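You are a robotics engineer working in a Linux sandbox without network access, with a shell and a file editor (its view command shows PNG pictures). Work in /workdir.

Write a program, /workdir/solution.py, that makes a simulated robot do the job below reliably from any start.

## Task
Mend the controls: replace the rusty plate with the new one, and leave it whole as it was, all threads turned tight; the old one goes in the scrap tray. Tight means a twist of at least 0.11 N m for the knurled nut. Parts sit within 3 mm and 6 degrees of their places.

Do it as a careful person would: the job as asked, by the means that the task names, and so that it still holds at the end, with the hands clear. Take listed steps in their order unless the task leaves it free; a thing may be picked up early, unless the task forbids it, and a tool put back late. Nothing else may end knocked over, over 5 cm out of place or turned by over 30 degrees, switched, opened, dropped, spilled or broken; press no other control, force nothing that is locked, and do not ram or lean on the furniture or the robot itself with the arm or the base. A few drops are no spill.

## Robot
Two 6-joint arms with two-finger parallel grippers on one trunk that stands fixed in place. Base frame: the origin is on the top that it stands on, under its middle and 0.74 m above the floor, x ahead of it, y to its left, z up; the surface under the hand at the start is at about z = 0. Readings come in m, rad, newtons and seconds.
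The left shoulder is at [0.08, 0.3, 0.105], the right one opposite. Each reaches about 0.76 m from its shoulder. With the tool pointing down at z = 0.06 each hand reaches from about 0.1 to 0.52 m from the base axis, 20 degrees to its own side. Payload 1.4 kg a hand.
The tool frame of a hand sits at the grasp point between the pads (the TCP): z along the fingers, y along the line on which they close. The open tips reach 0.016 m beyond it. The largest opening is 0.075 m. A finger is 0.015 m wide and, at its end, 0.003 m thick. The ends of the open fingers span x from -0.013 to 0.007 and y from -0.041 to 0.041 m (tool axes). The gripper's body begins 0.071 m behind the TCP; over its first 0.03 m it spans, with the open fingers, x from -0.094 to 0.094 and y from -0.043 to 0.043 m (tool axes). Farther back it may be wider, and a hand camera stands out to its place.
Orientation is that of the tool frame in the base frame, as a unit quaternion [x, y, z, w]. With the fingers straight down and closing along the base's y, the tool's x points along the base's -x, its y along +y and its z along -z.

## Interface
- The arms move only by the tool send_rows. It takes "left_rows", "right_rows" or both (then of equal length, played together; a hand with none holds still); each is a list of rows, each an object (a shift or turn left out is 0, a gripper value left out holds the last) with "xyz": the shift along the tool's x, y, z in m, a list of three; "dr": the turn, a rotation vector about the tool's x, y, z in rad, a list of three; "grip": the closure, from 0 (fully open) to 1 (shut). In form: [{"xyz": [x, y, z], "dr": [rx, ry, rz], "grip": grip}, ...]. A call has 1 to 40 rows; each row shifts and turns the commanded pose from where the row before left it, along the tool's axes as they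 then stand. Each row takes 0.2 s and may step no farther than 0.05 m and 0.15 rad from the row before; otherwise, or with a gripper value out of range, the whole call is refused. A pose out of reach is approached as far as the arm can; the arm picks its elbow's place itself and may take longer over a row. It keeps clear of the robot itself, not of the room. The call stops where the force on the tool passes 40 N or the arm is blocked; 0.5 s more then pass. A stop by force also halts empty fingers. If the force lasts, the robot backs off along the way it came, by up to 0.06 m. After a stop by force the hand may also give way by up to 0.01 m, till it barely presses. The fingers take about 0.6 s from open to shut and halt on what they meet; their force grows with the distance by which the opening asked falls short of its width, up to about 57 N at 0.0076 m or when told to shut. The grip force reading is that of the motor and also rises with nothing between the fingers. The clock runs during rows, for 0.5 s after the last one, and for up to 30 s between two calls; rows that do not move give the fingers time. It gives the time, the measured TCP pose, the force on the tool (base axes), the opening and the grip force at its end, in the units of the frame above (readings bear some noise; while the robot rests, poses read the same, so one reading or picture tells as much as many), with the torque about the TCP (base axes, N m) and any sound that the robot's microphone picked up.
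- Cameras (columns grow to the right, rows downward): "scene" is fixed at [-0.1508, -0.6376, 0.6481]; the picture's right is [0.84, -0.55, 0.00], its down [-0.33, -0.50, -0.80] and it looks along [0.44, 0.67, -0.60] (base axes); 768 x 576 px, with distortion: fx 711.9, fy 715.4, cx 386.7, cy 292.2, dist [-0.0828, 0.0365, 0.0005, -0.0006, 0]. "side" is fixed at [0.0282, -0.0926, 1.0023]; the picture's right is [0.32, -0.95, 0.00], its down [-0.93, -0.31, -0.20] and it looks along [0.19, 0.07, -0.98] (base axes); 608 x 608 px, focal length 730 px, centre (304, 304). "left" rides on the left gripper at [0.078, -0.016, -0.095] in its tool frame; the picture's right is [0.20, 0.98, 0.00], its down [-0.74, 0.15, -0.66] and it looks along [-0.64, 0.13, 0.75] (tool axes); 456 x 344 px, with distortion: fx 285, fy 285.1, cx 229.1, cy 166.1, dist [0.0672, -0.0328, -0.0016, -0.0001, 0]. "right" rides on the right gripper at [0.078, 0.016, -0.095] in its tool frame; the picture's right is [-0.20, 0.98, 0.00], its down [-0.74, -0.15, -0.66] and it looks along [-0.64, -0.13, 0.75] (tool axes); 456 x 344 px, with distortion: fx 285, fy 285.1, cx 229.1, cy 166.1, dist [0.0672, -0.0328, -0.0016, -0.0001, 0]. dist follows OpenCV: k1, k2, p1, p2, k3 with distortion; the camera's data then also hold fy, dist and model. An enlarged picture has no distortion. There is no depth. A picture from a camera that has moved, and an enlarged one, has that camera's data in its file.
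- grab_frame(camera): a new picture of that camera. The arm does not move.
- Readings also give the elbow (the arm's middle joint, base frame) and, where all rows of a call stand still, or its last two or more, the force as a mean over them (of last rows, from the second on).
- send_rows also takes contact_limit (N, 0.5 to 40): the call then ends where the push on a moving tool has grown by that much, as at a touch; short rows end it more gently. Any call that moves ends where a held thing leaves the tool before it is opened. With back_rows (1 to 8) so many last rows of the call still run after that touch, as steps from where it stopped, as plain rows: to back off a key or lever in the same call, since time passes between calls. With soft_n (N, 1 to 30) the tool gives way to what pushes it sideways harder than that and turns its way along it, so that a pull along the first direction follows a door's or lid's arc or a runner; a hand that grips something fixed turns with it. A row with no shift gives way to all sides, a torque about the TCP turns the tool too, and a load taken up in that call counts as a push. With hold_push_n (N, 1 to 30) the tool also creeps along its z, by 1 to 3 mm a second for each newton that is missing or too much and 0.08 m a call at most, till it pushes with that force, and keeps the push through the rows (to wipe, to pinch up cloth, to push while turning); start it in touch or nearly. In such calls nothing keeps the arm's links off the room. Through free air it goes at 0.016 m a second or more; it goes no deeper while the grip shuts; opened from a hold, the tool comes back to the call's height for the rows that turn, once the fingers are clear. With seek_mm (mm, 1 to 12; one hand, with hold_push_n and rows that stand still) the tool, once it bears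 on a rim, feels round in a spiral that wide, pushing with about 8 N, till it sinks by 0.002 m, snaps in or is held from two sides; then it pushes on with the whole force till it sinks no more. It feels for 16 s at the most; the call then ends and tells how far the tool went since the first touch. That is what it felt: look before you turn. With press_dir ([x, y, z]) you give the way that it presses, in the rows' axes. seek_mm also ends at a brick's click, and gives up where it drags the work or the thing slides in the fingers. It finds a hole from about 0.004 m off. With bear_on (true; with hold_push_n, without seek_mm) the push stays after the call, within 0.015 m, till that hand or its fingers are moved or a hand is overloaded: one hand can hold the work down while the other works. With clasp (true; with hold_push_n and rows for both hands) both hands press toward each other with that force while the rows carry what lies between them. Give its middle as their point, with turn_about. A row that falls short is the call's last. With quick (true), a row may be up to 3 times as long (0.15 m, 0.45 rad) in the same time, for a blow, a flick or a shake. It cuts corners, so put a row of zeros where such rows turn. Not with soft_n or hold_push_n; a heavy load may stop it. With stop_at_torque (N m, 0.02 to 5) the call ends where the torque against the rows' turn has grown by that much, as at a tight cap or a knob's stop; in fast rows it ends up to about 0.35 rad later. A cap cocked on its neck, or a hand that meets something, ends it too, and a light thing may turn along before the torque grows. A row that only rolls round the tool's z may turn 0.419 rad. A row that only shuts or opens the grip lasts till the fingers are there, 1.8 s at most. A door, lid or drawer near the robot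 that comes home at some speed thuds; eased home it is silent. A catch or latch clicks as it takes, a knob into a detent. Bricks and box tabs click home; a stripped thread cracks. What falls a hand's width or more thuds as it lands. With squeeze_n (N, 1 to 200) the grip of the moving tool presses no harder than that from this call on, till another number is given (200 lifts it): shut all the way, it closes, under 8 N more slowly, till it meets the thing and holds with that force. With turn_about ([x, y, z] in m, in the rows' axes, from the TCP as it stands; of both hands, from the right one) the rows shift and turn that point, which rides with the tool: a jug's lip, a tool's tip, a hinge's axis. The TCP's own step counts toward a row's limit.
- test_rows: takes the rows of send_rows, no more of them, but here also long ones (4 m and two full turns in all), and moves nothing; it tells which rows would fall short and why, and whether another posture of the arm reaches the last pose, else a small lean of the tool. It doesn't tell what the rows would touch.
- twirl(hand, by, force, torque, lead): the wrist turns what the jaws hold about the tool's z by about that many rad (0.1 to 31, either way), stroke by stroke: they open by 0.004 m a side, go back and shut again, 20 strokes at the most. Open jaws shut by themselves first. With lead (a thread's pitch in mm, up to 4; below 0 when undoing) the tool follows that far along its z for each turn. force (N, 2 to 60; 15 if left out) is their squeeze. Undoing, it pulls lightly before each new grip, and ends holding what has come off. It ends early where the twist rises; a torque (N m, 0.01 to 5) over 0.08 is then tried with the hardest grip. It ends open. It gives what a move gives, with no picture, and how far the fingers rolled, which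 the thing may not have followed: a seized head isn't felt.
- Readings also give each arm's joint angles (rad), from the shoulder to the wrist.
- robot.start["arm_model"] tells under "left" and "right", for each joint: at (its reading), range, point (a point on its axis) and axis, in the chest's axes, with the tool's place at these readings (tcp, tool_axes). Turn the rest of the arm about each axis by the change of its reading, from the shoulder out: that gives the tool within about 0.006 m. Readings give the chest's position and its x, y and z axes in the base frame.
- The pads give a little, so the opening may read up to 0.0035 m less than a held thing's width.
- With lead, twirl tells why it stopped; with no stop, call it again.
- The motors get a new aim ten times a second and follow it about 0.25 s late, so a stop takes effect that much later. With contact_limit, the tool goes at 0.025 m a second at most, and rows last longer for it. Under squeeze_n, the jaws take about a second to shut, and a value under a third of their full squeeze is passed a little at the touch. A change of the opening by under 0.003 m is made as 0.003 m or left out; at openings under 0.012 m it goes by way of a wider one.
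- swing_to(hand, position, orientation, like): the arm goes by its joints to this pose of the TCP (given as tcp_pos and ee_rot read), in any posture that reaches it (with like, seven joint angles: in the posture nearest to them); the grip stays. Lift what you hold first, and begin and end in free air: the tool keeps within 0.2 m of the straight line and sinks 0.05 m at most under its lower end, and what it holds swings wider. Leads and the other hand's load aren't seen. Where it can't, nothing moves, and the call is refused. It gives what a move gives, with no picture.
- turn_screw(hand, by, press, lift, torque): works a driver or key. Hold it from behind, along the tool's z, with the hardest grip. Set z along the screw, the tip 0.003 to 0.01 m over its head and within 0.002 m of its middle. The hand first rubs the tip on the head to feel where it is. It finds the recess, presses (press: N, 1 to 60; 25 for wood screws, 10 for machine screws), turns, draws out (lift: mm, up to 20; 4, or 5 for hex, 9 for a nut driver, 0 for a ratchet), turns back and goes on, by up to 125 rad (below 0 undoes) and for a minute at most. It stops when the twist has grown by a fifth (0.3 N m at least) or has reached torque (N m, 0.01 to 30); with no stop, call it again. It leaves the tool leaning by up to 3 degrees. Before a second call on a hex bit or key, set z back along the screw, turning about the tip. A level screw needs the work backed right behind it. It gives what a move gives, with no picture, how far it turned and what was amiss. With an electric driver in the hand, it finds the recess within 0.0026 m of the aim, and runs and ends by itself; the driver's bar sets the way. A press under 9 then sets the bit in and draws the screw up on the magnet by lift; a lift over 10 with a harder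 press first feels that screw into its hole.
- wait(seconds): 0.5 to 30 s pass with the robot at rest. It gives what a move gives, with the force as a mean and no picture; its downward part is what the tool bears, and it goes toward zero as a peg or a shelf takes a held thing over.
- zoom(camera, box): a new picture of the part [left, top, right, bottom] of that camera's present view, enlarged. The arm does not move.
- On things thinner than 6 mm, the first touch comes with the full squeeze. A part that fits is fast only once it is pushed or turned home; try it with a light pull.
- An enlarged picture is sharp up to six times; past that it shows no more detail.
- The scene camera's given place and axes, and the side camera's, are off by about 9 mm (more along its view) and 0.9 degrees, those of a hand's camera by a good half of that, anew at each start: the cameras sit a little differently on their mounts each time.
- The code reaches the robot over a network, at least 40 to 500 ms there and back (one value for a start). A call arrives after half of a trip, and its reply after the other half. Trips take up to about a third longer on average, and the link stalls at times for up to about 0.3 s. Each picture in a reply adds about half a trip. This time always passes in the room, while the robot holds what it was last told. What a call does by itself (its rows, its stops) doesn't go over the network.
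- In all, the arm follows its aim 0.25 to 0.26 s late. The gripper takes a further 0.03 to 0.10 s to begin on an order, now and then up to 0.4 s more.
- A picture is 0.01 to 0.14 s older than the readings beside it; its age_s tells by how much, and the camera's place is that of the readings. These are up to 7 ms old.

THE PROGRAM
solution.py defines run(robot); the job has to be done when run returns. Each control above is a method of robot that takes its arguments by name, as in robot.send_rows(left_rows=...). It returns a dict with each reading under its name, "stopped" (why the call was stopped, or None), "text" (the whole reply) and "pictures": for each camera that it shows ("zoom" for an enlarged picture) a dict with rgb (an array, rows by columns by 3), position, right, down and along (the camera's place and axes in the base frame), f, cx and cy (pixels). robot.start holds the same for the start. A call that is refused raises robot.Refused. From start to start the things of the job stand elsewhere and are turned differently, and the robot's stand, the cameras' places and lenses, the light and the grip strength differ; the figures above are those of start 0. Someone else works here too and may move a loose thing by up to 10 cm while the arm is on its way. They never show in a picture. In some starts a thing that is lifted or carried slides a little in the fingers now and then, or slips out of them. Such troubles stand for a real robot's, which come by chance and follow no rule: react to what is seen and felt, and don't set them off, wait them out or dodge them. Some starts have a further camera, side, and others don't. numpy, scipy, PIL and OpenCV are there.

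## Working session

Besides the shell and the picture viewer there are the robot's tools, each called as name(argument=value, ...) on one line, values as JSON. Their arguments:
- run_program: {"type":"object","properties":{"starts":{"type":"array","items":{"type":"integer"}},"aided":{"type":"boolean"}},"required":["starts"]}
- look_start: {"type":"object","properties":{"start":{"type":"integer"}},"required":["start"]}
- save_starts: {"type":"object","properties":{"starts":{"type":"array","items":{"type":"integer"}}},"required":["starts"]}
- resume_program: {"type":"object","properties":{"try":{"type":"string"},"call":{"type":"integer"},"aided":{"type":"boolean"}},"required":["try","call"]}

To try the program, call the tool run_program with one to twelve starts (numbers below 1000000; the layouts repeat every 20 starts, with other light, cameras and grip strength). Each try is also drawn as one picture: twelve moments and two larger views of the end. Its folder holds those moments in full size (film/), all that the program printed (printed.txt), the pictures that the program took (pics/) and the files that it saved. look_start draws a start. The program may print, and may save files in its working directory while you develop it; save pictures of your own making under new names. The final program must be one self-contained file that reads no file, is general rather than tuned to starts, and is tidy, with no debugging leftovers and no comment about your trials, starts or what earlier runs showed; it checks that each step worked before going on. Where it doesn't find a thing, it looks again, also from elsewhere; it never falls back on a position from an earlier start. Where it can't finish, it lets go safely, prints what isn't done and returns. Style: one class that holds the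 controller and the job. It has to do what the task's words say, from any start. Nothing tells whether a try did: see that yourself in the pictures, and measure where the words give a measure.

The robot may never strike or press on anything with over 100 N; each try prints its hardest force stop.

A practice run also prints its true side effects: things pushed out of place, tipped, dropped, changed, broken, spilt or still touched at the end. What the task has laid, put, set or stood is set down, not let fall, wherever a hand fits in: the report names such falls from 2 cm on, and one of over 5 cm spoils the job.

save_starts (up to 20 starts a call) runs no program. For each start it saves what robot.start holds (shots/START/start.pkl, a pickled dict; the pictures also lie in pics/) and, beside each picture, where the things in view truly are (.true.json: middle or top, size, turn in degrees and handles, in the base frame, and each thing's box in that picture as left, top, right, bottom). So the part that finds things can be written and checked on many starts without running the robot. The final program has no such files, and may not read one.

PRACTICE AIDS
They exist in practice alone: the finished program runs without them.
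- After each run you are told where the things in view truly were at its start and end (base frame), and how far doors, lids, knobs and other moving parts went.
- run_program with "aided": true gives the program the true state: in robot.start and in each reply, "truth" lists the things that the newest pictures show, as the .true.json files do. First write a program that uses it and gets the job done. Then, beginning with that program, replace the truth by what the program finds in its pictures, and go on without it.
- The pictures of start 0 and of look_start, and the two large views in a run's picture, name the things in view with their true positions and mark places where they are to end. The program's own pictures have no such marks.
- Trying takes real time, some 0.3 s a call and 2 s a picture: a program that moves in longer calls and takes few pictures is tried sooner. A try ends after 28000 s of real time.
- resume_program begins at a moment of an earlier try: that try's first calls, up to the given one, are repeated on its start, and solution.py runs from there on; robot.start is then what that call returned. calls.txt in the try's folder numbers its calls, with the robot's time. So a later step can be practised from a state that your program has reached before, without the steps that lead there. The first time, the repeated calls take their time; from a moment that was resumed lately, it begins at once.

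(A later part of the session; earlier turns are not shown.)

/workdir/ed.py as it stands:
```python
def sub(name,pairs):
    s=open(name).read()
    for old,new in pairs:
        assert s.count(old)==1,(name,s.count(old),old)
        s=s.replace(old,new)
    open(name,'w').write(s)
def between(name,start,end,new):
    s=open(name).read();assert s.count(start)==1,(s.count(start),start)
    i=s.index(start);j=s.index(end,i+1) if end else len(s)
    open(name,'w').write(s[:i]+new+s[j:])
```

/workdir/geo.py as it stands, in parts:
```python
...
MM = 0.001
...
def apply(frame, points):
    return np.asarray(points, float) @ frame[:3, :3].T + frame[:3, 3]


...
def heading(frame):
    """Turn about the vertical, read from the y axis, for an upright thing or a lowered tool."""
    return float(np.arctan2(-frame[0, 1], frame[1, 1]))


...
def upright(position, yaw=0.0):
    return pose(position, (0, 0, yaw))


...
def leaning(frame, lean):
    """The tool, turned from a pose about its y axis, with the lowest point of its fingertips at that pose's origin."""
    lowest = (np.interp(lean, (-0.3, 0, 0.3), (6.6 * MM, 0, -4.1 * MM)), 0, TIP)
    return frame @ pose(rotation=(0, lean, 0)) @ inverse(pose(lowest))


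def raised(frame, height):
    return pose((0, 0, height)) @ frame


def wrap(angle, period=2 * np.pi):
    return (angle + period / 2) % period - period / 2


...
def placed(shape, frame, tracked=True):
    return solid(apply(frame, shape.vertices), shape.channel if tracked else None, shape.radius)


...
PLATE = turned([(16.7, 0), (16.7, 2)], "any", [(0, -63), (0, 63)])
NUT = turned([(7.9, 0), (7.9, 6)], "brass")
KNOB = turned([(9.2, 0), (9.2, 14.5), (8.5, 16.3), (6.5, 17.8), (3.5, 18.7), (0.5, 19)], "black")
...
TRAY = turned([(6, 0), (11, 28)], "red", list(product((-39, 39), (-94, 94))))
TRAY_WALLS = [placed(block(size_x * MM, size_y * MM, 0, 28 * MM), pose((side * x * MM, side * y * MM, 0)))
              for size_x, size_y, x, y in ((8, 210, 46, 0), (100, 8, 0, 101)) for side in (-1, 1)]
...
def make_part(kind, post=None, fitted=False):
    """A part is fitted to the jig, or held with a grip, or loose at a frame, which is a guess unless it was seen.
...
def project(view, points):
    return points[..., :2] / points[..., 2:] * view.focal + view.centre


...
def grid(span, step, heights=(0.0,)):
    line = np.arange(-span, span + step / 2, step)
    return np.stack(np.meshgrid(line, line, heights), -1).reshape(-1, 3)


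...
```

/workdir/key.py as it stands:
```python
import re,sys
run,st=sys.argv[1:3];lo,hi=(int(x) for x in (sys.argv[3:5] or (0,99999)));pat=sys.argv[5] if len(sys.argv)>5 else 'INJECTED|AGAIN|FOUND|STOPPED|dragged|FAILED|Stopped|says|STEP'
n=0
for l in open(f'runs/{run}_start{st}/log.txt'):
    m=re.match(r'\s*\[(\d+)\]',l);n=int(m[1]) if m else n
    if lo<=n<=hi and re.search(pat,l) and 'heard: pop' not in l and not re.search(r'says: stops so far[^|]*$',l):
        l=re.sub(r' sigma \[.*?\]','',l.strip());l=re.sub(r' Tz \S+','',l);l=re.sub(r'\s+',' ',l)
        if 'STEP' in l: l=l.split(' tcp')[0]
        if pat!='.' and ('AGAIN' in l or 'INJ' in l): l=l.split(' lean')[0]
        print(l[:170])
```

```bash
cd /workdir && cat build.py; sed -n 448,466p job.py; python3 build.py; wc solution.py; awk 'length>120{print FILENAME": "FNR": "length}' geo.py core.py job.py; cp devwrap_plates.py solution.py
```

```text
"""python3 build.py [log]: make the self-contained solution.py"""
import re,sys,ast
s=''.join(open(f).read() for f in('geo.py','core.py','job.py'))
stub='    def note(self, *details):\n        pass\n\n'
assert stub in s
if len(sys.argv)>1:
    s=s.replace(stub,'''    def note(self, tag, view=None, found=None, outlines=None):
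        if not hasattr(self, "log"):
            self.log = open("log.txt", "w", buffering=1)
            np.set_printoptions(linewidth=220, suppress=True, precision=2)
        to_jig = np.eye(4) if self.jig is None else inverse(self.jig)
        if view is not None:
            W = to_jig @ view.camera @ found.frame
            if tag != "jig" or found.share < 0.88 or np.abs(W[:3, 3]).max() > 0.003:
                print("   [%d] fit %s share %.2f n %d at" % (self.n, tag, found.share, found.count), W[:3, 3] * 1e3, file=self.log)
            return
        hand, T = self.hand, to_jig @ self.tool()
        print("[%d]" % self.n, tag, hand[0].upper(), "t %.0f" % self.state["time_s"], "tcp", np.round(T[:3, 3] * 1e3, 1), "lean", np.degrees(T[:2, 2]).round(1),
              "yaw %.1f" % np.degrees(heading(T)), "F", self.state[hand + "_contact_force"], "Tz", self.state[hand + "_wrist_torque"][2],
              "w %.1f" % (self.width() * 1e3), self.state[hand + "_grip_force"], file=self.log)
        if tag.startswith(("AGAIN", "TROUBLE")):
            print(self.n, tag)

    n = 0

''')
    s=s.replace('''        self.snaps += "snap" in reply["text"]
''','''        self.snaps += "snap" in reply["text"]
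        self.n += 1
        for line in reply["text"].split("\\n"):
            if line.startswith(("heard", "stopped")):
                self.note(line[:110])
''').replace('''        to_camera = inverse(self.mount[hand])
        if point is None:
''','''        to_camera = inverse(self.mount[hand])
        self.n += 1
        if point is None:
''')
else:
    s=s.replace(stub,'')
    s=re.sub(r'^ *self\.note\(.*\)\n','',s,flags=re.M)
    s=s.replace('for attempt in range(12):','for _ in range(12):')
    s=s.replace('''            try:
                if step(part):
                    return
            except Slipped:
''','''            with suppress(Slipped):
                if step(part):
                    return
''')
    assert 'note(' not in s
ast.parse(s);open('solution.py','w').write(s);print(len(s.splitlines()),'lines')
            self.use_nearer(part.frame[:3, 3])
        self.pick(part)
        return False

    # ------------------------------------------------------------ turning the nuts

    def over_nut(self, post, height, turn=0.0):
        """The tool at a post, with its tips a height above the plate."""
        return self.facing(self.on_jig(post, NUT_SEAT + TIP + height), turn)

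    def stroke_range(self, post):
        """The turns of the tool between which it stays upright over a post."""
        ends = []
        for sign in (-1, 1):
            turn = 0.3
            while turn < 1.85 and self.reaches(self.over_nut(post, 8 * MM, sign * (turn + 0.1))):
                turn += 0.1
            ends.append(sign * turn)
        return ends
1681 lines
 1681 10377 86075 solution.py
geo.py: 191: 121
geo.py: 470: 121
core.py: 34: 121
core.py: 210: 130
job.py: 12: 121
job.py: 216: 125
job.py: 302: 124
job.py: 320: 121
```

```bash
cd /workdir && for p in geo.py:191 geo.py:470 core.py:34 core.py:210 job.py:12 job.py:216 job.py:302 job.py:320; do sed -n "${p#*:}p" ${p%:*}; done; grep -n '"cool"\|"pale"\|"light"' geo.py core.py job.py
```

```text
KINDS = {"knob": dict(shape=KNOB, widths=(16.5, 20.5), opening=38, depth=8, give=6, squeeze=45, tilts=(0, 90, 141, 180)),
    pixels = project(view, apply(frame, list(product(np.arange(-12, 13, 4) * MM, np.arange(-68, 69, 4) * MM, [2 * MM]))))
        self.rusty, self.new, self.tray = make_part("rusty plate", 1, True), make_part("new plate", 1), make_part("tray")
        """Nudge the soft arm till its readings put the tool on the target, or as near as it reaches, or it bears on something."""
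                solids += [placed(shape, other.frame) for shape in (TRAY_WALLS if other is self.tray else [other.shape])]
                    cost = abs(wrap(lean - square)) + rank * (0.003 if part.round else 0.3) + 12 * abs(shift) - 0.1 * opening
        around = apply(upright(apply(part.frame, part.middle), heading(part.frame)), grid(1, 0.1) * (part.size / 2 + 0.012))
            top, slope, leans = middle + (0, 0, np.ptp(apply(part.frame, part.shape.vertices)[:, 2]) / 2), (0, 0, 0), [0]
geo.py:254:    channels = {"light": np.log(third), "warm": (red - blue) / third,
geo.py:256:    channels["dark"] = -channels["light"]
geo.py:257:    channels["cool"] = -channels["warm"]
geo.py:258:    channels["pale"] = -channels["red"]
geo.py:259:    channels["black"] = channels["dark"] / 2 + channels["cool"]
geo.py:260:    channels["any"] = np.dstack([channels["light"], channels["warm"], channels["red"]])
geo.py:462:                               for name in ("light", "warm", "brass", "red"))
```

```bash
cd /workdir && python3 - <<'E'
from ed import *
sub('geo.py',[
("""KINDS = {"knob": dict(shape=KNOB, widths=(16.5, 20.5), opening=38, depth=8, give=6, squeeze=45, tilts=(0, 90, 141, 180)),
         "nut": dict(shape=NUT, widths=(13, 16.7), opening=30, depth=3, give=2, squeeze=35, tilts=(0, 45, 90)),
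         "new plate": dict(shape=PLATE, widths=(29, 36), opening=52, depth=6, give=5.5, squeeze=35),
         "rusty plate": dict(shape=PLATE, widths=(29, 36), opening=52, depth=6, give=5.5, squeeze=35),
         "tray": dict(shape=TRAY)}
""","""KINDS = {
    "knob": dict(shape=KNOB, widths=(16.5, 20.5), opening=38, depth=8, give=6, squeeze=45, tilts=(0, 90, 141, 180)),
    "nut": dict(shape=NUT, widths=(13, 16.7), opening=30, depth=3, give=2, squeeze=35, tilts=(0, 45, 90)),
    "new plate": dict(shape=PLATE, widths=(29, 36), opening=52, depth=6, give=5.5, squeeze=35),
    "rusty plate": dict(shape=PLATE, widths=(29, 36), opening=52, depth=6, give=5.5, squeeze=35),
    "tray": dict(shape=TRAY),
}
"""),
("""    pixels = project(view, apply(frame, list(product(np.arange(-12, 13, 4) * MM, np.arange(-68, 69, 4) * MM, [2 * MM]))))
""","""    face = np.array(list(product(range(-12, 13, 4), range(-68, 69, 4), [2]))) * MM
    pixels = project(view, apply(frame, face))
"""),
("""    channels["cool"] = -channels["warm"]
    channels["pale"] = -channels["red"]
    channels["black"] = channels["dark"] / 2 + channels["cool"]
""","""    channels["black"] = channels["dark"] / 2 - channels["warm"]
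"""),
])
sub('core.py',[
("""        self.rusty, self.new, self.tray = make_part("rusty plate", 1, True), make_part("new plate", 1), make_part("tray")
""","""        self.rusty = make_part("rusty plate", 1, True)
        self.new = make_part("new plate", 1)
        self.tray = make_part("tray")
"""),
('''"""Nudge the soft arm till its readings put the tool on the target, or as near as it reaches, or it bears on something."""''',
 '''"""Nudge the soft arm till the tool is as near to the target as it reaches, or bears on something."""'''),
])
sub('job.py',[
("""                solids += [placed(shape, other.frame) for shape in (TRAY_WALLS if other is self.tray else [other.shape])]
""","""                shapes = TRAY_WALLS if other is self.tray else [other.shape]
                solids += [placed(shape, other.frame) for shape in shapes]
"""),
("""                    cost = abs(wrap(lean - square)) + rank * (0.003 if part.round else 0.3) + 12 * abs(shift) - 0.1 * opening
                    options.append((cost, leaning(raised(down, -part.depth), lean), opening))
""","""                    cost = abs(wrap(lean - square)) + rank * (0.003 if part.round else 0.3) + 12 * abs(shift)
                    options.append((cost - 0.1 * opening, leaning(raised(down, -part.depth), lean), opening))
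"""),
("""        around = apply(upright(apply(part.frame, part.middle), heading(part.frame)), grid(1, 0.1) * (part.size / 2 + 0.012))
""","""        level = upright(apply(part.frame, part.middle), heading(part.frame))
        around = apply(level, grid(1, 0.1) * (part.size / 2 + 0.012))
"""),
("""            top, slope, leans = middle + (0, 0, np.ptp(apply(part.frame, part.shape.vertices)[:, 2]) / 2), (0, 0, 0), [0]
""","""            height = np.ptp(apply(part.frame, part.shape.vertices)[:, 2])
            top, slope, leans = middle + (0, 0, height / 2), (0, 0, 0), [0]
"""),
])
E
awk 'length>120{print FILENAME": "FNR": "length}' geo.py core.py job.py; python3 build.py && python3 - <<'E'
import ast,re,collections
s=open('/workdir/solution.py').read();t=ast.parse(s)
names=collections.Counter(re.findall(r'[A-Za-z_]\w*',s))
for n in ast.walk(t):
    if isinstance(n,ast.FunctionDef):
        if names[n.name]<2: print('unused def',n.name)
        st={x.id for x in ast.walk(n) if isinstance(x,ast.Name) and isinstance(x.ctx,ast.Store)}|{a.arg for a in n.args.args}
        ld={x.id for x in ast.walk(n) if isinstance(x,ast.Name) and isinstance(x.ctx,ast.Load)}
        if st-ld-{'_','self'}: print(n.name,'unused',st-ld-{'_','self'})
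for n in t.body:
    if isinstance(n,ast.Assign) and names[n.targets[0].id]<2: print('unused const',n.targets[0].id)
E
cp devwrap_plates.py solution.py
```

```text
1687 lines
unused def __init__
```

run_program(starts=[0,1,2,4,5,9,13,14,15,16,17,18], aided=true)

```text
start 0: the program ran to its end; ended at 1744 s after 942 calls; force stops 0; side effects: none; picture: runs/040_start0/film.png
truly, at the start (base frame, m): new plate middle [0.272, 0.197, 0.02], turned -127.0 degrees; knurled nut middle [0.232, 0.028, 0.047], turned -90.0 degrees; dome knob middle [0.232, 0.028, 0.062], turned -90.0 degrees; knurled nut middle [0.232, -0.02, 0.047], turned -90.0 degrees; dome knob middle [0.232, -0.02, 0.062], turned -90.0 degrees; knurled nut middle [0.232, -0.068, 0.047], turned -90.0 degrees; dome knob middle [0.232, -0.068, 0.062], turned -90.0 degrees; rusty plate middle [0.232, -0.02, 0.043], turned -90.0 degrees; scrap tray top [0.274, -0.266, 0.004], turned -75.0 degrees; scrap tray middle [0.274, -0.266, 0.014], turned -75.0 degrees; control parts board middle [0.233, 0.225, 0.01], turned -127.0 degrees; control leaflet middle [0.535, -0.07, 0.133], turned -85.0 degrees; yellow patch lead middle [0.353, -0.566, 0.003]; control jig middle [0.232, -0.02, 0.032], turned -90.0 degrees
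truly, at the end (base frame, m): new plate middle [0.272, 0.197, 0.02], turned -127.0 degrees; knurled nut middle [0.155, 0.027, 0.003], turned 39.0 degrees; dome knob middle [0.316, 0.037, 0.009], turned -60.0 degrees; knurled nut middle [0.155, -0.022, 0.003], turned 35.0 degrees; dome knob middle [0.351, -0.015, 0.009], turned -59.0 degrees; knurled nut middle [0.154, -0.069, 0.003], turned 40.0 degrees; dome knob middle [0.359, -0.073, 0.009], turned 74.0 degrees; rusty plate middle [0.319, -0.271, 0.005], turned -74.0 degrees; scrap tray top [0.317, -0.268, 0.004], turned -74.0 degrees; scrap tray middle [0.317, -0.268, 0.014], turned -74.0 degrees; control parts board middle [0.233, 0.225, 0.01], turned -127.0 degrees; carton middle [0.197, 0.61, 0.009], turned 0.0 degrees; blue patch lead middle [0.271, -0.566, 0.003]; yellow patch lead middle [0.353, -0.566, 0.003]; carton middle [0.067, 0.61, 0.011], turned 0.0 degrees; control jig middle [0.232, -0.02, 0.032], turned -90.0 degrees
truly, parts that move: shipping box right back ear turns from 90 (shut) to 0 (open) degrees: 0 at the start, 0 to 0 on the way, 0 at the end; shipping box right lid wing turns from 90 (shut) to 0 (open) degrees: 0 at the start, 0 to 0 on the way, 0 at the end; shipping box right side turns from 90 (shut) to 0 (open) degrees: 0 at the start, 0 to 0 on the way, 0 at the end
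DONE 6 1736.8

start 1: the program ran to its end; ended at 1455 s after 909 calls; force stops 0; side effects: cp scrap was pushed out of place; picture: runs/040_start1/film.png
truly, at the start (base frame, m): new plate middle [0.286, 0.306, 0.02], turned -99.0 degrees; dome knob middle [0.232, 0.128, 0.062], turned -90.0 degrees; knurled nut middle [0.232, 0.08, 0.047], turned -90.0 degrees; dome knob middle [0.232, 0.08, 0.062], turned -90.0 degrees; knurled nut middle [0.232, 0.032, 0.047], turned -90.0 degrees; dome knob middle [0.232, 0.032, 0.062], turned -90.0 degrees; rusty plate middle [0.232, 0.08, 0.043], turned -90.0 degrees; scrap tray top [0.209, -0.197, 0.004], turned -64.0 degrees; control parts board middle [0.239, 0.313, 0.01], turned -99.0 degrees; yellow patch lead middle [0.353, -0.466, 0.003]; blue patch lead middle [0.271, -0.466, 0.003]; scrap tray middle [0.209, -0.197, 0.014], turned -64.0 degrees; control jig middle [0.232, 0.08, 0.032], turned -90.0 degrees; yellow plug middle [0.373, -0.55, 0.006], turned 65.0 degrees; control leaflet middle [0.491, 0.083, 0.133], turned -82.0 degrees; yellow plug middle [0.333, -0.55, 0.006], turned 96.0 degrees
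truly, at the end (base frame, m): new plate middle [0.286, 0.306, 0.02], turned -99.0 degrees; knurled nut middle [0.155, 0.128, 0.003], turned 11.0 degrees; dome knob middle [0.313, 0.13, 0.009], turned -124.0 degrees; knurled nut middle [0.156, 0.079, 0.003], turned 3.0 degrees; dome knob middle [0.31, 0.081, 0.009], turned -102.0 degrees; knurled nut middle [0.157, 0.031, 0.003], turned 1.0 degrees; dome knob middle [0.311, 0.032, 0.009], turned -102.0 degrees; rusty plate middle [0.265, -0.186, 0.005], turned -65.0 degrees; scrap tray top [0.263, -0.185, 0.004], turned -65.0 degrees; control parts board middle [0.239, 0.313, 0.01], turned -99.0 degrees; red patch lead middle [0.189, -0.467, 0.003]; blue patch lead middle [0.271, -0.466, 0.003]; yellow patch lead middle [0.353, -0.466, 0.003]; red plug middle [0.209, -0.55, 0.006], turned 86.0 degrees; scrap tray middle [0.263, -0.185, 0.014], turned -65.0 degrees; blue plug middle [0.251, -0.55, 0.006], turned 125.0 degrees
DONE 6 1447.9

start 2: the program ran to its end; ended at 1542 s after 891 calls; force stops 0; side effects: none; picture: runs/040_start2/film.png
truly, at the start (base frame, m): new plate middle [0.291, 0.33, 0.02], turned -102.0 degrees; knurled nut middle [0.282, 0.128, 0.047], turned -90.0 degrees; dome knob middle [0.282, 0.128, 0.062], turned -90.0 degrees; knurled nut middle [0.282, 0.08, 0.047], turned -90.0 degrees; dome knob middle [0.282, 0.08, 0.062], turned -90.0 degrees; knurled nut middle [0.282, 0.032, 0.047], turned -90.0 degrees; dome knob middle [0.282, 0.032, 0.062], turned -90.0 degrees; rusty plate middle [0.282, 0.08, 0.043], turned -90.0 degrees; scrap tray top [0.297, -0.166, 0.004], turned -91.0 degrees; control parts board middle [0.244, 0.34, 0.01], turned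 -102.0 degrees; scrap tray middle [0.297, -0.166, 0.014], turned -91.0 degrees; yellow patch lead middle [0.403, -0.466, 0.003]; blue patch lead middle [0.321, -0.466, 0.003]; control jig middle [0.282, 0.08, 0.032], turned -90.0 degrees; control leaflet middle [0.584, 0.077, 0.133], turned -91.0 degrees
truly, at the end (base frame, m): new plate middle [0.291, 0.33, 0.02], turned -102.0 degrees; knurled nut middle [0.206, 0.125, 0.003], turned 12.0 degrees; dome knob middle [0.361, 0.13, 0.009], turned -130.0 degrees; knurled nut middle [0.205, 0.077, 0.003], turned 16.0 degrees; dome knob middle [0.362, 0.08, 0.009], turned -123.0 degrees; knurled nut middle [0.204, 0.029, 0.003], turned 16.0 degrees; dome knob middle [0.36, 0.031, 0.009], turned -126.0 degrees; rusty plate middle [0.327, -0.169, 0.005], turned -91.0 degrees; scrap tray top [0.327, -0.169, 0.004], turned -91.0 degrees; control parts board middle [0.244, 0.34, 0.01], turned -102.0 degrees; red patch lead middle [0.239, -0.467, 0.003]; blue patch lead middle [0.321, -0.466, 0.003]; red plug middle [0.219, -0.55, 0.006], turned 90.0 degrees; red plug middle [0.259, -0.55, 0.006], turned 86.0 degrees; blue plug middle [0.301, -0.55, 0.006], turned 125.0 degrees; scrap tray middle [0.327, -0.169, 0.014], turned -91.0 degrees
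DONE 6 1535.2

start 4: the program ran to its end; ended at 1241 s after 813 calls; force stops 0; side effects: none; picture: runs/040_start4/film.png
truly, at the start (base frame, m): new plate middle [0.263, 0.229, 0.02], turned -87.0 degrees; knurled nut middle [0.232, 0.028, 0.047], turned -90.0 degrees; dome knob middle [0.232, 0.028, 0.062], turned -90.0 degrees; knurled nut middle [0.232, -0.02, 0.047], turned -90.0 degrees; dome knob middle [0.232, -0.02, 0.062], turned -90.0 degrees; knurled nut middle [0.232, -0.068, 0.047], turned -90.0 degrees; dome knob middle [0.232, -0.068, 0.062], turned -90.0 degrees; rusty plate middle [0.232, -0.02, 0.043], turned -90.0 degrees; scrap tray top [0.244, -0.26, 0.004], turned -97.0 degrees; scrap tray middle [0.244, -0.26, 0.014], turned -97.0 degrees; control parts board middle [0.215, 0.226, 0.01], turned -87.0 degrees; control leaflet middle [0.486, 0.023, 0.133], turned -103.0 degrees; yellow patch lead middle [0.353, -0.566, 0.003]; blue patch lead middle [0.271, -0.566, 0.003]; control jig middle [0.232, -0.02, 0.032], turned -90.0 degrees; yellow plug middle [0.373, -0.65, 0.006], turned 65.0 degrees
truly, at the end (base frame, m): new plate middle [0.263, 0.229, 0.02], turned -87.0 degrees; knurled nut middle [0.155, 0.025, 0.003], turned 12.0 degrees; dome knob middle [0.313, 0.028, 0.009], turned -101.0 degrees; knurled nut middle [0.158, -0.019, 0.003], turned 37.0 degrees; dome knob middle [0.31, -0.019, 0.009], turned -77.0 degrees; knurled nut middle [0.155, -0.068, 0.003], turned 41.0 degrees; dome knob middle [0.311, -0.067, 0.009], turned -78.0 degrees; rusty plate middle [0.288, -0.274, 0.005], turned -97.0 degrees; scrap tray top [0.285, -0.272, 0.004], turned -97.0 degrees; scrap tray middle [0.285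, -0.272, 0.014], turned -97.0 degrees; control parts board middle [0.215, 0.226, 0.01], turned -87.0 degrees; blue patch lead middle [0.271, -0.566, 0.003]; red patch lead middle [0.189, -0.567, 0.003]; yellow patch lead middle [0.353, -0.566, 0.003]; carton middle [0.197, 0.61, 0.009], turned 0.0 degrees; blue plug middle [0.291, -0.65, 0.006], turned 87.0 degrees
truly, parts that move: shipping box right back ear turns from 90 (shut) to 0 (open) degrees: 0 at the start, 0 to 0 on the way, 0 at the end
DONE 6 1234.8

start 5: the program ran to its end; ended at 1489 s after 844 calls; force stops 0; side effects: none; picture: runs/040_start5/film.png
truly, at the start (base frame, m): new plate middle [0.337, 0.251, 0.02], turned -108.0 degrees; knurled nut middle [0.282, 0.078, 0.047], turned -90.0 degrees; dome knob middle [0.282, 0.078, 0.062], turned -90.0 degrees; knurled nut middle [0.282, 0.03, 0.047], turned -90.0 degrees; dome knob middle [0.282, 0.03, 0.062], turned -90.0 degrees; knurled nut middle [0.282, -0.018, 0.047], turned -90.0 degrees; dome knob middle [0.282, -0.018, 0.062], turned -90.0 degrees; rusty plate middle [0.282, 0.03, 0.043], turned -90.0 degrees; scrap tray top [0.255, -0.243, 0.004], turned -75.0 degrees; control parts board middle [0.291, 0.265, 0.01], turned -108.0 degrees; scrap tray middle [0.255, -0.243, 0.014], turned -75.0 degrees; yellow patch lead middle [0.403, -0.516, 0.003]; blue patch lead middle [0.321, -0.516, 0.003]; red patch lead middle [0.239, -0.517, 0.003]; control jig middle [0.282, 0.03, 0.032], turned -90.0 degrees; control leaflet middle [0.565, 0.017, 0.133], turned -95.0 degrees
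truly, at the end (base frame, m): new plate middle [0.337, 0.251, 0.02], turned -108.0 degrees; knurled nut middle [0.206, 0.076, 0.003], turned 11.0 degrees; dome knob middle [0.363, 0.081, 0.009], turned -125.0 degrees; knurled nut middle [0.205, 0.028, 0.003], turned 12.0 degrees; dome knob middle [0.36, 0.03, 0.009], turned -103.0 degrees; knurled nut middle [0.203, -0.019, 0.003], turned 40.0 degrees; dome knob middle [0.361, -0.017, 0.009], turned -75.0 degrees; rusty plate middle [0.3, -0.24, 0.005], turned -75.0 degrees; scrap tray top [0.298, -0.237, 0.004], turned -75.0 degrees; control parts board middle [0.291, 0.265, 0.01], turned -108.0 degrees; red patch lead middle [0.239, -0.517, 0.003]; scrap tray middle [0.298, -0.237, 0.014], turned -75.0 degrees; blue patch lead middle [0.321, -0.516, 0.003]; red plug middle [0.259, -0.6, 0.006], turned 86.0 degrees; yellow patch lead middle [0.403, -0.516, 0.003]; blue plug middle [0.301, -0.6, 0.006], turned 125.0 degrees
truly, parts that move: shipping box right back ear turns from 90 (shut) to 0 (open) degrees: 0 at the start, 0 to 0 on the way, 0 at the end
DONE 6 1481.9

start 9: the program ran to its end; ended at 1650 s after 955 calls; force stops 0; side effects: none; picture: runs/040_start9/film.png
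truly, at the start (base frame, m): new plate middle [0.335, 0.293, 0.02], turned -103.0 degrees; knurled nut middle [0.282, 0.078, 0.047], turned -90.0 degrees; dome knob middle [0.282, 0.078, 0.062], turned -90.0 degrees; knurled nut middle [0.282, 0.03, 0.047], turned -90.0 degrees; dome knob middle [0.282, 0.03, 0.062], turned -90.0 degrees; knurled nut middle [0.282, -0.018, 0.047], turned -90.0 degrees; dome knob middle [0.282, -0.018, 0.062], turned -90.0 degrees; rusty plate middle [0.282, 0.03, 0.043], turned -90.0 degrees; scrap tray top [0.253, -0.263, 0.004], turned -88.0 degrees; control parts board middle [0.288, 0.303, 0.01], turned -103.0 degrees; scrap tray middle [0.253, -0.263, 0.014], turned -88.0 degrees; yellow patch lead middle [0.403, -0.516, 0.003]; blue patch lead middle [0.321, -0.516, 0.003]; control leaflet middle [0.556, 0.062, 0.133], turned -97.0 degrees; red patch lead middle [0.239, -0.517, 0.003]; control jig middle [0.282, 0.03, 0.032], turned -90.0 degrees
truly, at the end (base frame, m): new plate middle [0.335, 0.293, 0.02], turned -103.0 degrees; knurled nut middle [0.209, 0.08, 0.003], turned -50.0 degrees; dome knob middle [0.362, 0.076, 0.009], turned -126.0 degrees; knurled nut middle [0.188, 0.016, 0.003], turned 10.0 degrees; dome knob middle [0.362, 0.028, 0.009], turned -104.0 degrees; knurled nut middle [0.194, -0.036, 0.003], turned 27.0 degrees; dome knob middle [0.362, -0.021, 0.009], turned -77.0 degrees; rusty plate middle [0.271, -0.271, 0.005], turned -88.0 degrees; scrap tray top [0.271, -0.27, 0.004], turned -88.0 degrees; control parts board middle [0.288, 0.303, 0.01], turned -103.0 degrees; scrap tray middle [0.271, -0.27, 0.014], turned -88.0 degrees; red patch lead middle [0.239, -0.517, 0.003]; blue patch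 lead middle [0.321, -0.516, 0.003]; yellow patch lead middle [0.403, -0.516, 0.003]; red plug middle [0.259, -0.6, 0.006], turned 86.0 degrees; blue plug middle [0.301, -0.6, 0.006], turned 125.0 degrees
truly, parts that move: shipping box right back ear turns from 90 (shut) to 0 (open) degrees: 0 at the start, 0 to 0 on the way, 0 at the end; shipping box right side turns from 90 (shut) to 0 (open) degrees: 0 at the start, 0 to 0 on the way, 0 at the end
DONE 6 1643.1

start 13: the program ran to its end; ended at 1240 s after 856 calls; force stops 0; side effects: none; picture: runs/040_start13/film.png
truly, at the start (base frame, m): new plate middle [0.306, 0.331, 0.02], turned -82.0 degrees; knurled nut middle [0.282, 0.128, 0.047], turned -90.0 degrees; dome knob middle [0.282, 0.128, 0.062], turned -90.0 degrees; knurled nut middle [0.282, 0.08, 0.047], turned -90.0 degrees; dome knob middle [0.282, 0.08, 0.062], turned -90.0 degrees; knurled nut middle [0.282, 0.032, 0.047], turned -90.0 degrees; dome knob middle [0.282, 0.032, 0.062], turned -90.0 degrees; rusty plate middle [0.282, 0.08, 0.043], turned -90.0 degrees; scrap tray top [0.267, -0.17, 0.004], turned -115.0 degrees; control parts board middle [0.259, 0.325, 0.01], turned -82.0 degrees; yellow patch lead middle [0.403, -0.466, 0.003]; scrap tray middle [0.267, -0.17, 0.014], turned -115.0 degrees; blue patch lead middle [0.321, -0.466, 0.003]; red patch lead middle [0.239, -0.467, 0.003]; control jig middle [0.282, 0.08, 0.032], turned -90.0 degrees; yellow plug middle [0.383, -0.55, 0.006], turned 96.0 degrees
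truly, at the end (base frame, m): new plate middle [0.306, 0.331, 0.02], turned -82.0 degrees; knurled nut middle [0.205, 0.129, 0.003], turned 9.0 degrees; dome knob middle [0.362, 0.129, 0.009], turned -126.0 degrees; knurled nut middle [0.205, 0.081, 0.003], turned 10.0 degrees; dome knob middle [0.36, 0.08, 0.009], turned -126.0 degrees; knurled nut middle [0.205, 0.034, 0.003], turned 12.0 degrees; dome knob middle [0.361, 0.031, 0.009], turned -104.0 degrees; rusty plate middle [0.263, -0.157, 0.005], turned -117.0 degrees; scrap tray top [0.256, -0.17, 0.004], turned -117.0 degrees; control parts board middle [0.259, 0.325, 0.01], turned -82.0 degrees; red patch lead middle [0.239, -0.467, 0.003]; blue patch lead middle [0.321, -0.466, 0.003]; scrap tray middle [0.256, -0.17, 0.014], turned -117.0 degrees; red plug middle [0.259, -0.55, 0.006], turned 86.0 degrees; red plug middle [0.219, -0.55, 0.006], turned 90.0 degrees; yellow patch lead middle [0.403, -0.466, 0.003]
DONE 6 1233.1

start 14: the program ran to its end; ended at 1392 s after 893 calls; force stops 0; side effects: none; picture: runs/040_start14/film.png
truly, at the start (base frame, m): new plate middle [0.309, 0.278, 0.02], turned -93.0 degrees; knurled nut middle [0.282, 0.078, 0.047], turned -90.0 degrees; dome knob middle [0.282, 0.078, 0.062], turned -90.0 degrees; knurled nut middle [0.282, 0.03, 0.047], turned -90.0 degrees; dome knob middle [0.282, 0.03, 0.062], turned -90.0 degrees; knurled nut middle [0.282, -0.018, 0.047], turned -90.0 degrees; dome knob middle [0.282, -0.018, 0.062], turned -90.0 degrees; rusty plate middle [0.282, 0.03, 0.043], turned -90.0 degrees; scrap tray top [0.251, -0.226, 0.004], turned -86.0 degrees; control parts board middle [0.261, 0.28, 0.01], turned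 -93.0 degrees; scrap tray middle [0.251, -0.226, 0.014], turned -86.0 degrees; yellow patch lead middle [0.403, -0.516, 0.003]; blue patch lead middle [0.321, -0.516, 0.003]; red patch lead middle [0.239, -0.517, 0.003]; control leaflet middle [0.55, 0.034, 0.133], turned -77.0 degrees; control jig middle [0.282, 0.03, 0.032], turned -90.0 degrees
truly, at the end (base frame, m): new plate middle [0.309, 0.278, 0.02], turned -93.0 degrees; knurled nut middle [0.182, 0.073, 0.003], turned 4.0 degrees; dome knob middle [0.362, 0.077, 0.009], turned -125.0 degrees; knurled nut middle [0.174, 0.021, 0.003], turned 15.0 degrees; dome knob middle [0.358, 0.028, 0.009], turned -103.0 degrees; knurled nut middle [0.174, -0.022, 0.003], turned 31.0 degrees; dome knob middle [0.362, -0.017, 0.009], turned -77.0 degrees; rusty plate middle [0.298, -0.224, 0.005], turned -87.0 degrees; scrap tray top [0.299, -0.234, 0.004], turned -87.0 degrees; control parts board middle [0.261, 0.28, 0.01], turned -93.0 degrees; red patch lead middle [0.239, -0.517, 0.003]; scrap tray middle [0.299, -0.234, 0.014], turned -87.0 degrees; blue patch lead middle [0.321, -0.516, 0.003]; yellow patch lead middle [0.403, -0.516, 0.003]; red plug middle [0.259, -0.6, 0.006], turned 86.0 degrees; blue plug middle [0.301, -0.6, 0.006], turned 125.0 degrees
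truly, parts that move: shipping box right side turns from 90 (shut) to 0 (open) degrees: 0 at the start, 0 to 0 on the way, 0 at the end; shipping box right back ear turns from 90 (shut) to 0 (open) degrees: 0 at the start, 0 to 0 on the way, 0 at the end
DONE 6 1385.4

start 15: the program ran to its end; ended at 1117 s after 779 calls; force stops 0; side effects: none; picture: runs/040_start15/film.png
truly, at the start (base frame, m): new plate middle [0.285, 0.289, 0.02], turned -95.0 degrees; knurled nut middle [0.232, 0.078, 0.047], turned -90.0 degrees; dome knob middle [0.232, 0.078, 0.062], turned -90.0 degrees; knurled nut middle [0.232, 0.03, 0.047], turned -90.0 degrees; dome knob middle [0.232, 0.03, 0.062], turned -90.0 degrees; knurled nut middle [0.232, -0.018, 0.047], turned -90.0 degrees; dome knob middle [0.232, -0.018, 0.062], turned -90.0 degrees; rusty plate middle [0.232, 0.03, 0.043], turned -90.0 degrees; scrap tray top [0.211, -0.206, 0.004], turned -104.0 degrees; control parts board middle [0.237, 0.293, 0.01], turned -95.0 degrees; scrap tray middle [0.211, -0.206, 0.014], turned -104.0 degrees; yellow patch lead middle [0.353, -0.516, 0.003]; blue patch lead middle [0.271, -0.516, 0.003]; control leaflet middle [0.515, 0.008, 0.133], turned -92.0 degrees; red patch lead middle [0.189, -0.517, 0.003]; control jig middle [0.232, 0.03, 0.032], turned -90.0 degrees
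truly, at the end (base frame, m): new plate middle [0.285, 0.289, 0.02], turned -95.0 degrees; knurled nut middle [0.154, 0.076, 0.003], turned 9.0 degrees; dome knob middle [0.311, 0.078, 0.009], turned -102.0 degrees; knurled nut middle [0.154, 0.031, 0.003], turned -6.0 degrees; dome knob middle [0.311, 0.029, 0.009], turned -102.0 degrees; knurled nut middle [0.154, -0.015, 0.003], turned 29.0 degrees; dome knob middle [0.311, -0.018, 0.009], turned -78.0 degrees; rusty plate middle [0.224, -0.211, 0.005], turned -104.0 degrees; scrap tray top [0.225, -0.213, 0.004], turned -104.0 degrees; control parts board middle [0.237, 0.293, 0.01], turned -95.0 degrees; blue patch lead middle [0.271, -0.516, 0.003]; red patch lead middle [0.189, -0.517, 0.003]; scrap tray middle [0.225, -0.213, 0.014], turned -104.0 degrees; yellow patch lead middle [0.353, -0.516, 0.003]; blue plug middle [0.291, -0.6, 0.006], turned 87.0 degrees; yellow plug middle [0.333, -0.6, 0.006], turned 96.0 degrees
truly, parts that move: shipping box right lid wing turns from 90 (shut) to 0 (open) degrees: 0 at the start, 0 to 0 on the way, 0 at the end; shipping box right side turns from 90 (shut) to 0 (open) degrees: 0 at the start, 0 to 0 on the way, 0 at the end
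DONE 6 1111.9

start 16: the program ran to its end; ended at 1210 s after 1610 calls; force stops 0; side effects: cp scrap was pushed out of place; cp rusty is still touched; cp scrap is still touched; picture: runs/040_start16/film.png
truly, at the start (base frame, m): new plate middle [0.321, 0.289, 0.02], turned -85.0 degrees; knurled nut middle [0.282, 0.078, 0.047], turned -90.0 degrees; dome knob middle [0.282, 0.078, 0.062], turned -90.0 degrees; knurled nut middle [0.282, 0.03, 0.047], turned -90.0 degrees; dome knob middle [0.282, 0.03, 0.062], turned -90.0 degrees; knurled nut middle [0.282, -0.018, 0.047], turned -90.0 degrees; dome knob middle [0.282, -0.018, 0.062], turned -90.0 degrees; rusty plate middle [0.282, 0.03, 0.043], turned -90.0 degrees; scrap tray top [0.24, -0.236, 0.004], turned -97.0 degrees; control parts board middle [0.273, 0.285, 0.01], turned -85.0 degrees; scrap tray middle [0.24, -0.236, 0.014], turned -97.0 degrees; yellow patch lead middle [0.403, -0.516, 0.003]; blue patch lead middle [0.321, -0.516, 0.003]; red patch lead middle [0.239, -0.517, 0.003]; control jig middle [0.282, 0.03, 0.032], turned -90.0 degrees; control leaflet middle [0.552, -0.025, 0.133], turned -93.0 degrees
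truly, at the end (base frame, m): new plate middle [0.321, 0.289, 0.02], turned -85.0 degrees; knurled nut middle [0.202, 0.08, 0.003], turned 11.0 degrees; dome knob middle [0.362, 0.078, 0.009], turned -126.0 degrees; knurled nut middle [0.173, 0.026, 0.003], turned 15.0 degrees; dome knob middle [0.361, 0.029, 0.009], turned -103.0 degrees; dome knob middle [0.363, -0.019, 0.009], turned -77.0 degrees; rusty plate middle [0.204, -0.305, 0.005], turned -105.0 degrees; scrap tray top [0.182, -0.292, 0.004], turned -98.0 degrees; scrap tray middle [0.182, -0.292, 0.014], turned -98.0 degrees; control parts board middle [0.273, 0.285, 0.01], turned -85.0 degrees; red patch lead middle [0.239, -0.517, 0.003]; blue patch lead middle [0.321, -0.516, 0.003]; yellow patch lead middle [0.403, -0.516, 0.003]; control jig middle [0.282, 0.03, 0.032], turned -90.0 degrees; red plug middle [0.259, -0.6, 0.006], turned 86.0 degrees; carton middle [0.247, 0.66, 0.009], turned 0.0 degrees
truly, parts that move: shipping box right lid wing turns from 90 (shut) to 0 (open) degrees: 0 at the start, 0 to 0 on the way, 0 at the end; shipping box right back ear turns from 90 (shut) to 0 (open) degrees: 0 at the start, 0 to 0 on the way, 0 at the end; shipping box right side turns from 90 (shut) to 0 (open) degrees: 0 at the start, 0 to 0 on the way, 0 at the end
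FAILED 1 1608 Unfinished('a rusty plate was not found')

start 17: the program ran to its end; ended at 1368 s after 855 calls; force stops 0; side effects: none; picture: runs/040_start17/film.png
truly, at the start (base frame, m): new plate middle [0.309, 0.317, 0.02], turned -76.0 degrees; knurled nut middle [0.282, 0.128, 0.047], turned -90.0 degrees; dome knob middle [0.282, 0.128, 0.062], turned -90.0 degrees; dome knob middle [0.282, 0.08, 0.062], turned -90.0 degrees; knurled nut middle [0.282, 0.032, 0.047], turned -90.0 degrees; dome knob middle [0.282, 0.032, 0.062], turned -90.0 degrees; rusty plate middle [0.282, 0.08, 0.043], turned -90.0 degrees; scrap tray top [0.316, -0.206, 0.004], turned -103.0 degrees; scrap tray middle [0.316, -0.206, 0.014], turned -103.0 degrees; control parts board middle [0.263, 0.305, 0.01], turned -76.0 degrees; yellow patch lead middle [0.403, -0.466, 0.003]; blue patch lead middle [0.321, -0.466, 0.003]; control jig middle [0.282, 0.08, 0.032], turned -90.0 degrees; control leaflet middle [0.577, 0.026, 0.133], turned -79.0 degrees
truly, at the end (base frame, m): new plate middle [0.309, 0.317, 0.02], turned -76.0 degrees; knurled nut middle [0.205, 0.127, 0.003], turned 18.0 degrees; dome knob middle [0.361, 0.127, 0.009], turned -127.0 degrees; knurled nut middle [0.204, 0.079, 0.003], turned 17.0 degrees; dome knob middle [0.359, 0.078, 0.009], turned -126.0 degrees; knurled nut middle [0.202, 0.032, 0.003], turned 14.0 degrees; dome knob middle [0.361, 0.03, 0.009], turned -103.0 degrees; rusty plate middle [0.35, -0.204, 0.005], turned -105.0 degrees; scrap tray top [0.347, -0.217, 0.004], turned -104.0 degrees; control parts board middle [0.263, 0.305, 0.01], turned -76.0 degrees; red patch lead middle [0.239, -0.467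, 0.003]; blue patch lead middle [0.321, -0.466, 0.003]; scrap tray middle [0.347, -0.217, 0.014], turned -104.0 degrees; yellow patch lead middle [0.403, -0.466, 0.003]; red plug middle [0.259, -0.55, 0.006], turned 86.0 degrees; red plug middle [0.219, -0.55, 0.006], turned 90.0 degrees
DONE 6 1361.3

start 18: the program ran to its end; ended at 1430 s after 1000 calls; force stops 0; side effects: none; picture: runs/040_start18/film.png
truly, at the start (base frame, m): new plate middle [0.29, 0.258, 0.02], turned -113.0 degrees; knurled nut middle [0.282, 0.078, 0.047], turned -90.0 degrees; dome knob middle [0.282, 0.078, 0.062], turned -90.0 degrees; knurled nut middle [0.282, 0.03, 0.047], turned -90.0 degrees; dome knob middle [0.282, 0.03, 0.062], turned -90.0 degrees; knurled nut middle [0.282, -0.018, 0.047], turned -90.0 degrees; dome knob middle [0.282, -0.018, 0.062], turned -90.0 degrees; rusty plate middle [0.282, 0.03, 0.043], turned -90.0 degrees; scrap tray top [0.3, -0.26, 0.004], turned -96.0 degrees; scrap tray middle [0.3, -0.26, 0.014], turned -96.0 degrees; control parts board middle [0.246, 0.276, 0.01], turned -113.0 degrees; yellow patch lead middle [0.403, -0.516, 0.003]; blue patch lead middle [0.321, -0.516, 0.003]; red patch lead middle [0.239, -0.517, 0.003]; control jig middle [0.282, 0.03, 0.032], turned -90.0 degrees; control leaflet middle [0.569, 0.024, 0.133], turned -97.0 degrees
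truly, at the end (base frame, m): new plate middle [0.29, 0.258, 0.02], turned -113.0 degrees; knurled nut middle [0.204, 0.076, 0.003], turned -83.0 degrees; dome knob middle [0.359, 0.082, 0.009], turned -102.0 degrees; knurled nut middle [0.206, 0.03, 0.003], turned -95.0 degrees; dome knob middle [0.402, 0.027, 0.009], turned -103.0 degrees; knurled nut middle [0.202, -0.02, 0.003], turned 40.0 degrees; dome knob middle [0.415, -0.019, 0.009], turned -48.0 degrees; rusty plate middle [0.331, -0.265, 0.005], turned -98.0 degrees; scrap tray top [0.33, -0.272, 0.004], turned -98.0 degrees; control parts board middle [0.246, 0.276, 0.01], turned -113.0 degrees; scrap tray middle [0.33, -0.272, 0.014], turned -98.0 degrees; red patch lead middle [0.239, -0.517, 0.003]; blue patch lead middle [0.321, -0.516, 0.003]; yellow patch lead middle [0.403, -0.516, 0.003]; red plug middle [0.259, -0.6, 0.006], turned 86.0 degrees; blue plug middle [0.301, -0.6, 0.006], turned 125.0 degrees
truly, parts that move: shipping box right side turns from 90 (shut) to 0 (open) degrees: 0 at the start, 0 to 0 on the way, 0 at the end; shipping box right back ear turns from 90 (shut) to 0 (open) degrees: 0 at the start, 0 to 0 on the way, 0 at the end
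DONE 6 1424.4
```

```bash
cd /workdir; python3 key.py 040 16 240 2000 'INJECTED|FOUND|dragged|STEP|took|TROUBLE|setting|STOPPED|AGAIN' | cut -c1-190 | head -48
```

```text
[243] took R t 422 tcp [-0. -0.5 51.9] lean [-0.3 -0.1] yaw 90.0 F [-0.1, -0.5, 0.0] w 33.5 33.7
[246] INJECTED rusty plate R t 427 tcp [-15.4 -98.9 92.1]
[248] TROUBLE slipped R t 429 tcp [-15.4 -99.4 92.7] lean [-0.3 -0.4] yaw 87.2 F [-0.6, -1.2, -0.5] w 14.9 0.2
[248] AGAIN scrap 0 R t 429 tcp [-15.4 -99.4 92.7]
[254] FOUND after 6 calls tray [ -41. -272. 14.] tilt 0 yaw 173 | true ([-42.0, -266.0, 14.0], 0, -97.0)
[258] FOUND after 4 calls rusty plate [-55. -30. 7.] tilt 25 yaw 2 | true ([-56.0, -31.0, 10.0], 154, -88.0)
[266] dragged [-35.36 -35.36 0. ] R t 459 tcp [-94.4 -68. 19.7] lean [-14.8 25.1] yaw 129.6 F [1.4, 2.6, 3.8] w 0.0 14.9
[268] dragged [-35.36 -35.36 0. ] R t 462 tcp [-91.3 -65.3 19.1] lean [-18.9 20.7] yaw 128.5 F [-6.0, -6.3, 8.3] w 0.0 14.6
[269] AGAIN scrap 1 R t 463 tcp [-86.7 -61.3 36.2]
[273] FOUND after 4 calls tray [ -41. -270. 14.] tilt 0 yaw -8 | true ([-42.0, -266.0, 14.0], 0, -97.0)
[277] FOUND after 4 calls rusty plate [-85. -55. 0.] tilt 6 yaw -0 | true ([-84.0, -55.0, 1.0], 180, -90.0)
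[287] took R t 491 tcp [-98. -56.2 21.9] lean [-3.1 0. ] yaw 89.1 F [-2.2, -1.2, 10.0] w 0.0 2.1
[288] AGAIN scrap 2 R t 492 tcp [-100. -56.9 23.3]
[292] FOUND after 4 calls tray [ -42. -269. 14.] tilt 0 yaw -7 | true ([-42.0, -266.0, 14.0], 0, -97.0)
[296] FOUND after 4 calls rusty plate [-82. -56. 0.] tilt 6 yaw -0 | true ([-81.0, -55.0, 1.0], 180, -90.0)
[303] took R t 516 tcp [-49.4 -53.2 27.7] lean [5.6 0.2] yaw 90.0 F [0.5, -1.1, 19.7] w 0.0 13.5
[304] AGAIN scrap 3 R t 518 tcp [-70.5 -54.1 27.3]
[308] FOUND after 4 calls tray [ -43. -269. 14.] tilt 0 yaw -7 | true ([-42.0, -266.0, 14.0], 0, -97.0)
[312] FOUND after 4 calls rusty plate [-82. -56. 1.] tilt 7 yaw -0 | true ([-81.0, -55.0, 1.0], 180, -90.0)
[323] took R t 544 tcp [-88.9 -54.2 17.7] lean [-2.3 0.6] yaw 89.1 F [-0.6, 2.7, 11.1] w 0.0 28.0
[324] AGAIN scrap 4 R t 546 tcp [-95.8 -56.6 19. ]
[328] FOUND after 4 calls tray [ -43. -269. 14.] tilt 0 yaw -7 | true ([-42.0, -266.0, 14.0], 0, -97.0)
[332] FOUND after 4 calls rusty plate [-62. -60. 4.] tilt 2 yaw -1 | true ([-62.0, -58.0, 1.0], 180, -90.0)
[342] took R t 572 tcp [ -57.6 -110.7 17.6] lean [ 1.2 -1.9] yaw 89.8 F [-1.2, -3.4, 6.2] w 0.0 31.9
[343] AGAIN scrap 5 R t 574 tcp [ -75.2 -112. 17.4]
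[347] FOUND after 4 calls tray [ -43. -269. 14.] tilt 0 yaw -8 | true ([-42.0, -266.0, 14.0], 0, -97.0)
[351] FOUND after 4 calls rusty plate [-71. -59. 0.] tilt 6 yaw 174 | true ([-70.0, -58.0, 1.0], 180, -96.0)
[363] took R t 603 tcp [-73.3 -83.7 15.5] lean [-0.4 -0.1] yaw 84.5 F [-0.9, -1.8, 8.3] w 33.2 29.6
[370] setting down R t 612 tcp [ -28.9 -282.4 19.6] lean [0. 0.2] yaw 82.7 F [0.7, 1.1, 14.1] w 33.2 29.4
[372] AGAIN scrap 6 R t 615 tcp [ -30.4 -284.3 37.5]
[376] FOUND after 4 calls tray [ -39. -270. 14.] tilt 0 yaw -8 | true ([-39.0, -266.0, 14.0], 0, -97.0)
[380] FOUND after 4 calls rusty plate [ -23. -259. 5.] tilt 2 yaw 173 | true ([-24.0, -255.0, 5.0], 180, -97.0)
[380] STEP refit rust1 R t 625
[384] FOUND after 4 calls rusty plate [ -24. -259. 5.] tilt 1 yaw 173 | true ([-24.0, -255.0, 5.0], 180, -97.0)
[391] dragged [-10.61 -10.61 0. ] R t 658 tcp [ -8.6 -261.5 38.5] lean [ 30.3 -15.8] yaw -46.2 F [4.3, 0.4, 10.4] w 0.0 0.1
[393] dragged [-10.61 -10.61 0. ] R t 662 tcp [ -7.9 -258.9 38.2] lean [ 29.1 -19. ] yaw -46.8 F [3.4, 0.4, 13.7] w 0.0 0.1
[394] AGAIN refit 0 R t 664 tcp [ -39.8 -266.1 40.7]
[400] FOUND after 6 calls rusty plate [ -76. -278. 5.] tilt 5 yaw 176 | true ([-72.0, -274.0, 5.0], 180, -94.0)
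[618] took R t 720 tcp [-100.9 -230. 22.9] lean [ -4.6 -19.2] yaw 87.3 F [0.3, 0.7, 8.1] w 10.9 30.0
[619] AGAIN refit 1 R t 722 tcp [-106.8 -233. 24.9]
[625] FOUND after 6 calls rusty plate [ -81. -283. 8.] tilt 5 yaw 176 | true ([-80.0, -279.0, 5.0], 180, -94.0)
[633] took R t 743 tcp [ -73. -283.7 22.4] lean [ 1.6 -1.4] yaw 86.1 F [0.6, -0.3, 8.7] w 2.8 30.6
[634] AGAIN refit 2 R t 744 tcp [ -65.3 -282.4 24. ]
[640] FOUND after 6 calls rusty plate [-107. -278. 6.] tilt 6 yaw 176 | true ([-107.0, -275.0, 5.0], 180, -93.0)
[641] AGAIN refit 3 R t 762 tcp [-110.6 -276.1 94.9]
[645] FOUND after 4 calls rusty plate [-107. -279. 6.] tilt 3 yaw 176 | true ([-107.0, -275.0, 5.0], 180, -93.0)
[646] AGAIN refit 4 R t 778 tcp [-110.4 -277.5 92.8]
[650] FOUND after 4 calls rusty plate [-107. -279. 6.] tilt 1 yaw 177 | true ([-107.0, -275.0, 5.0], 180, -93.0)
```

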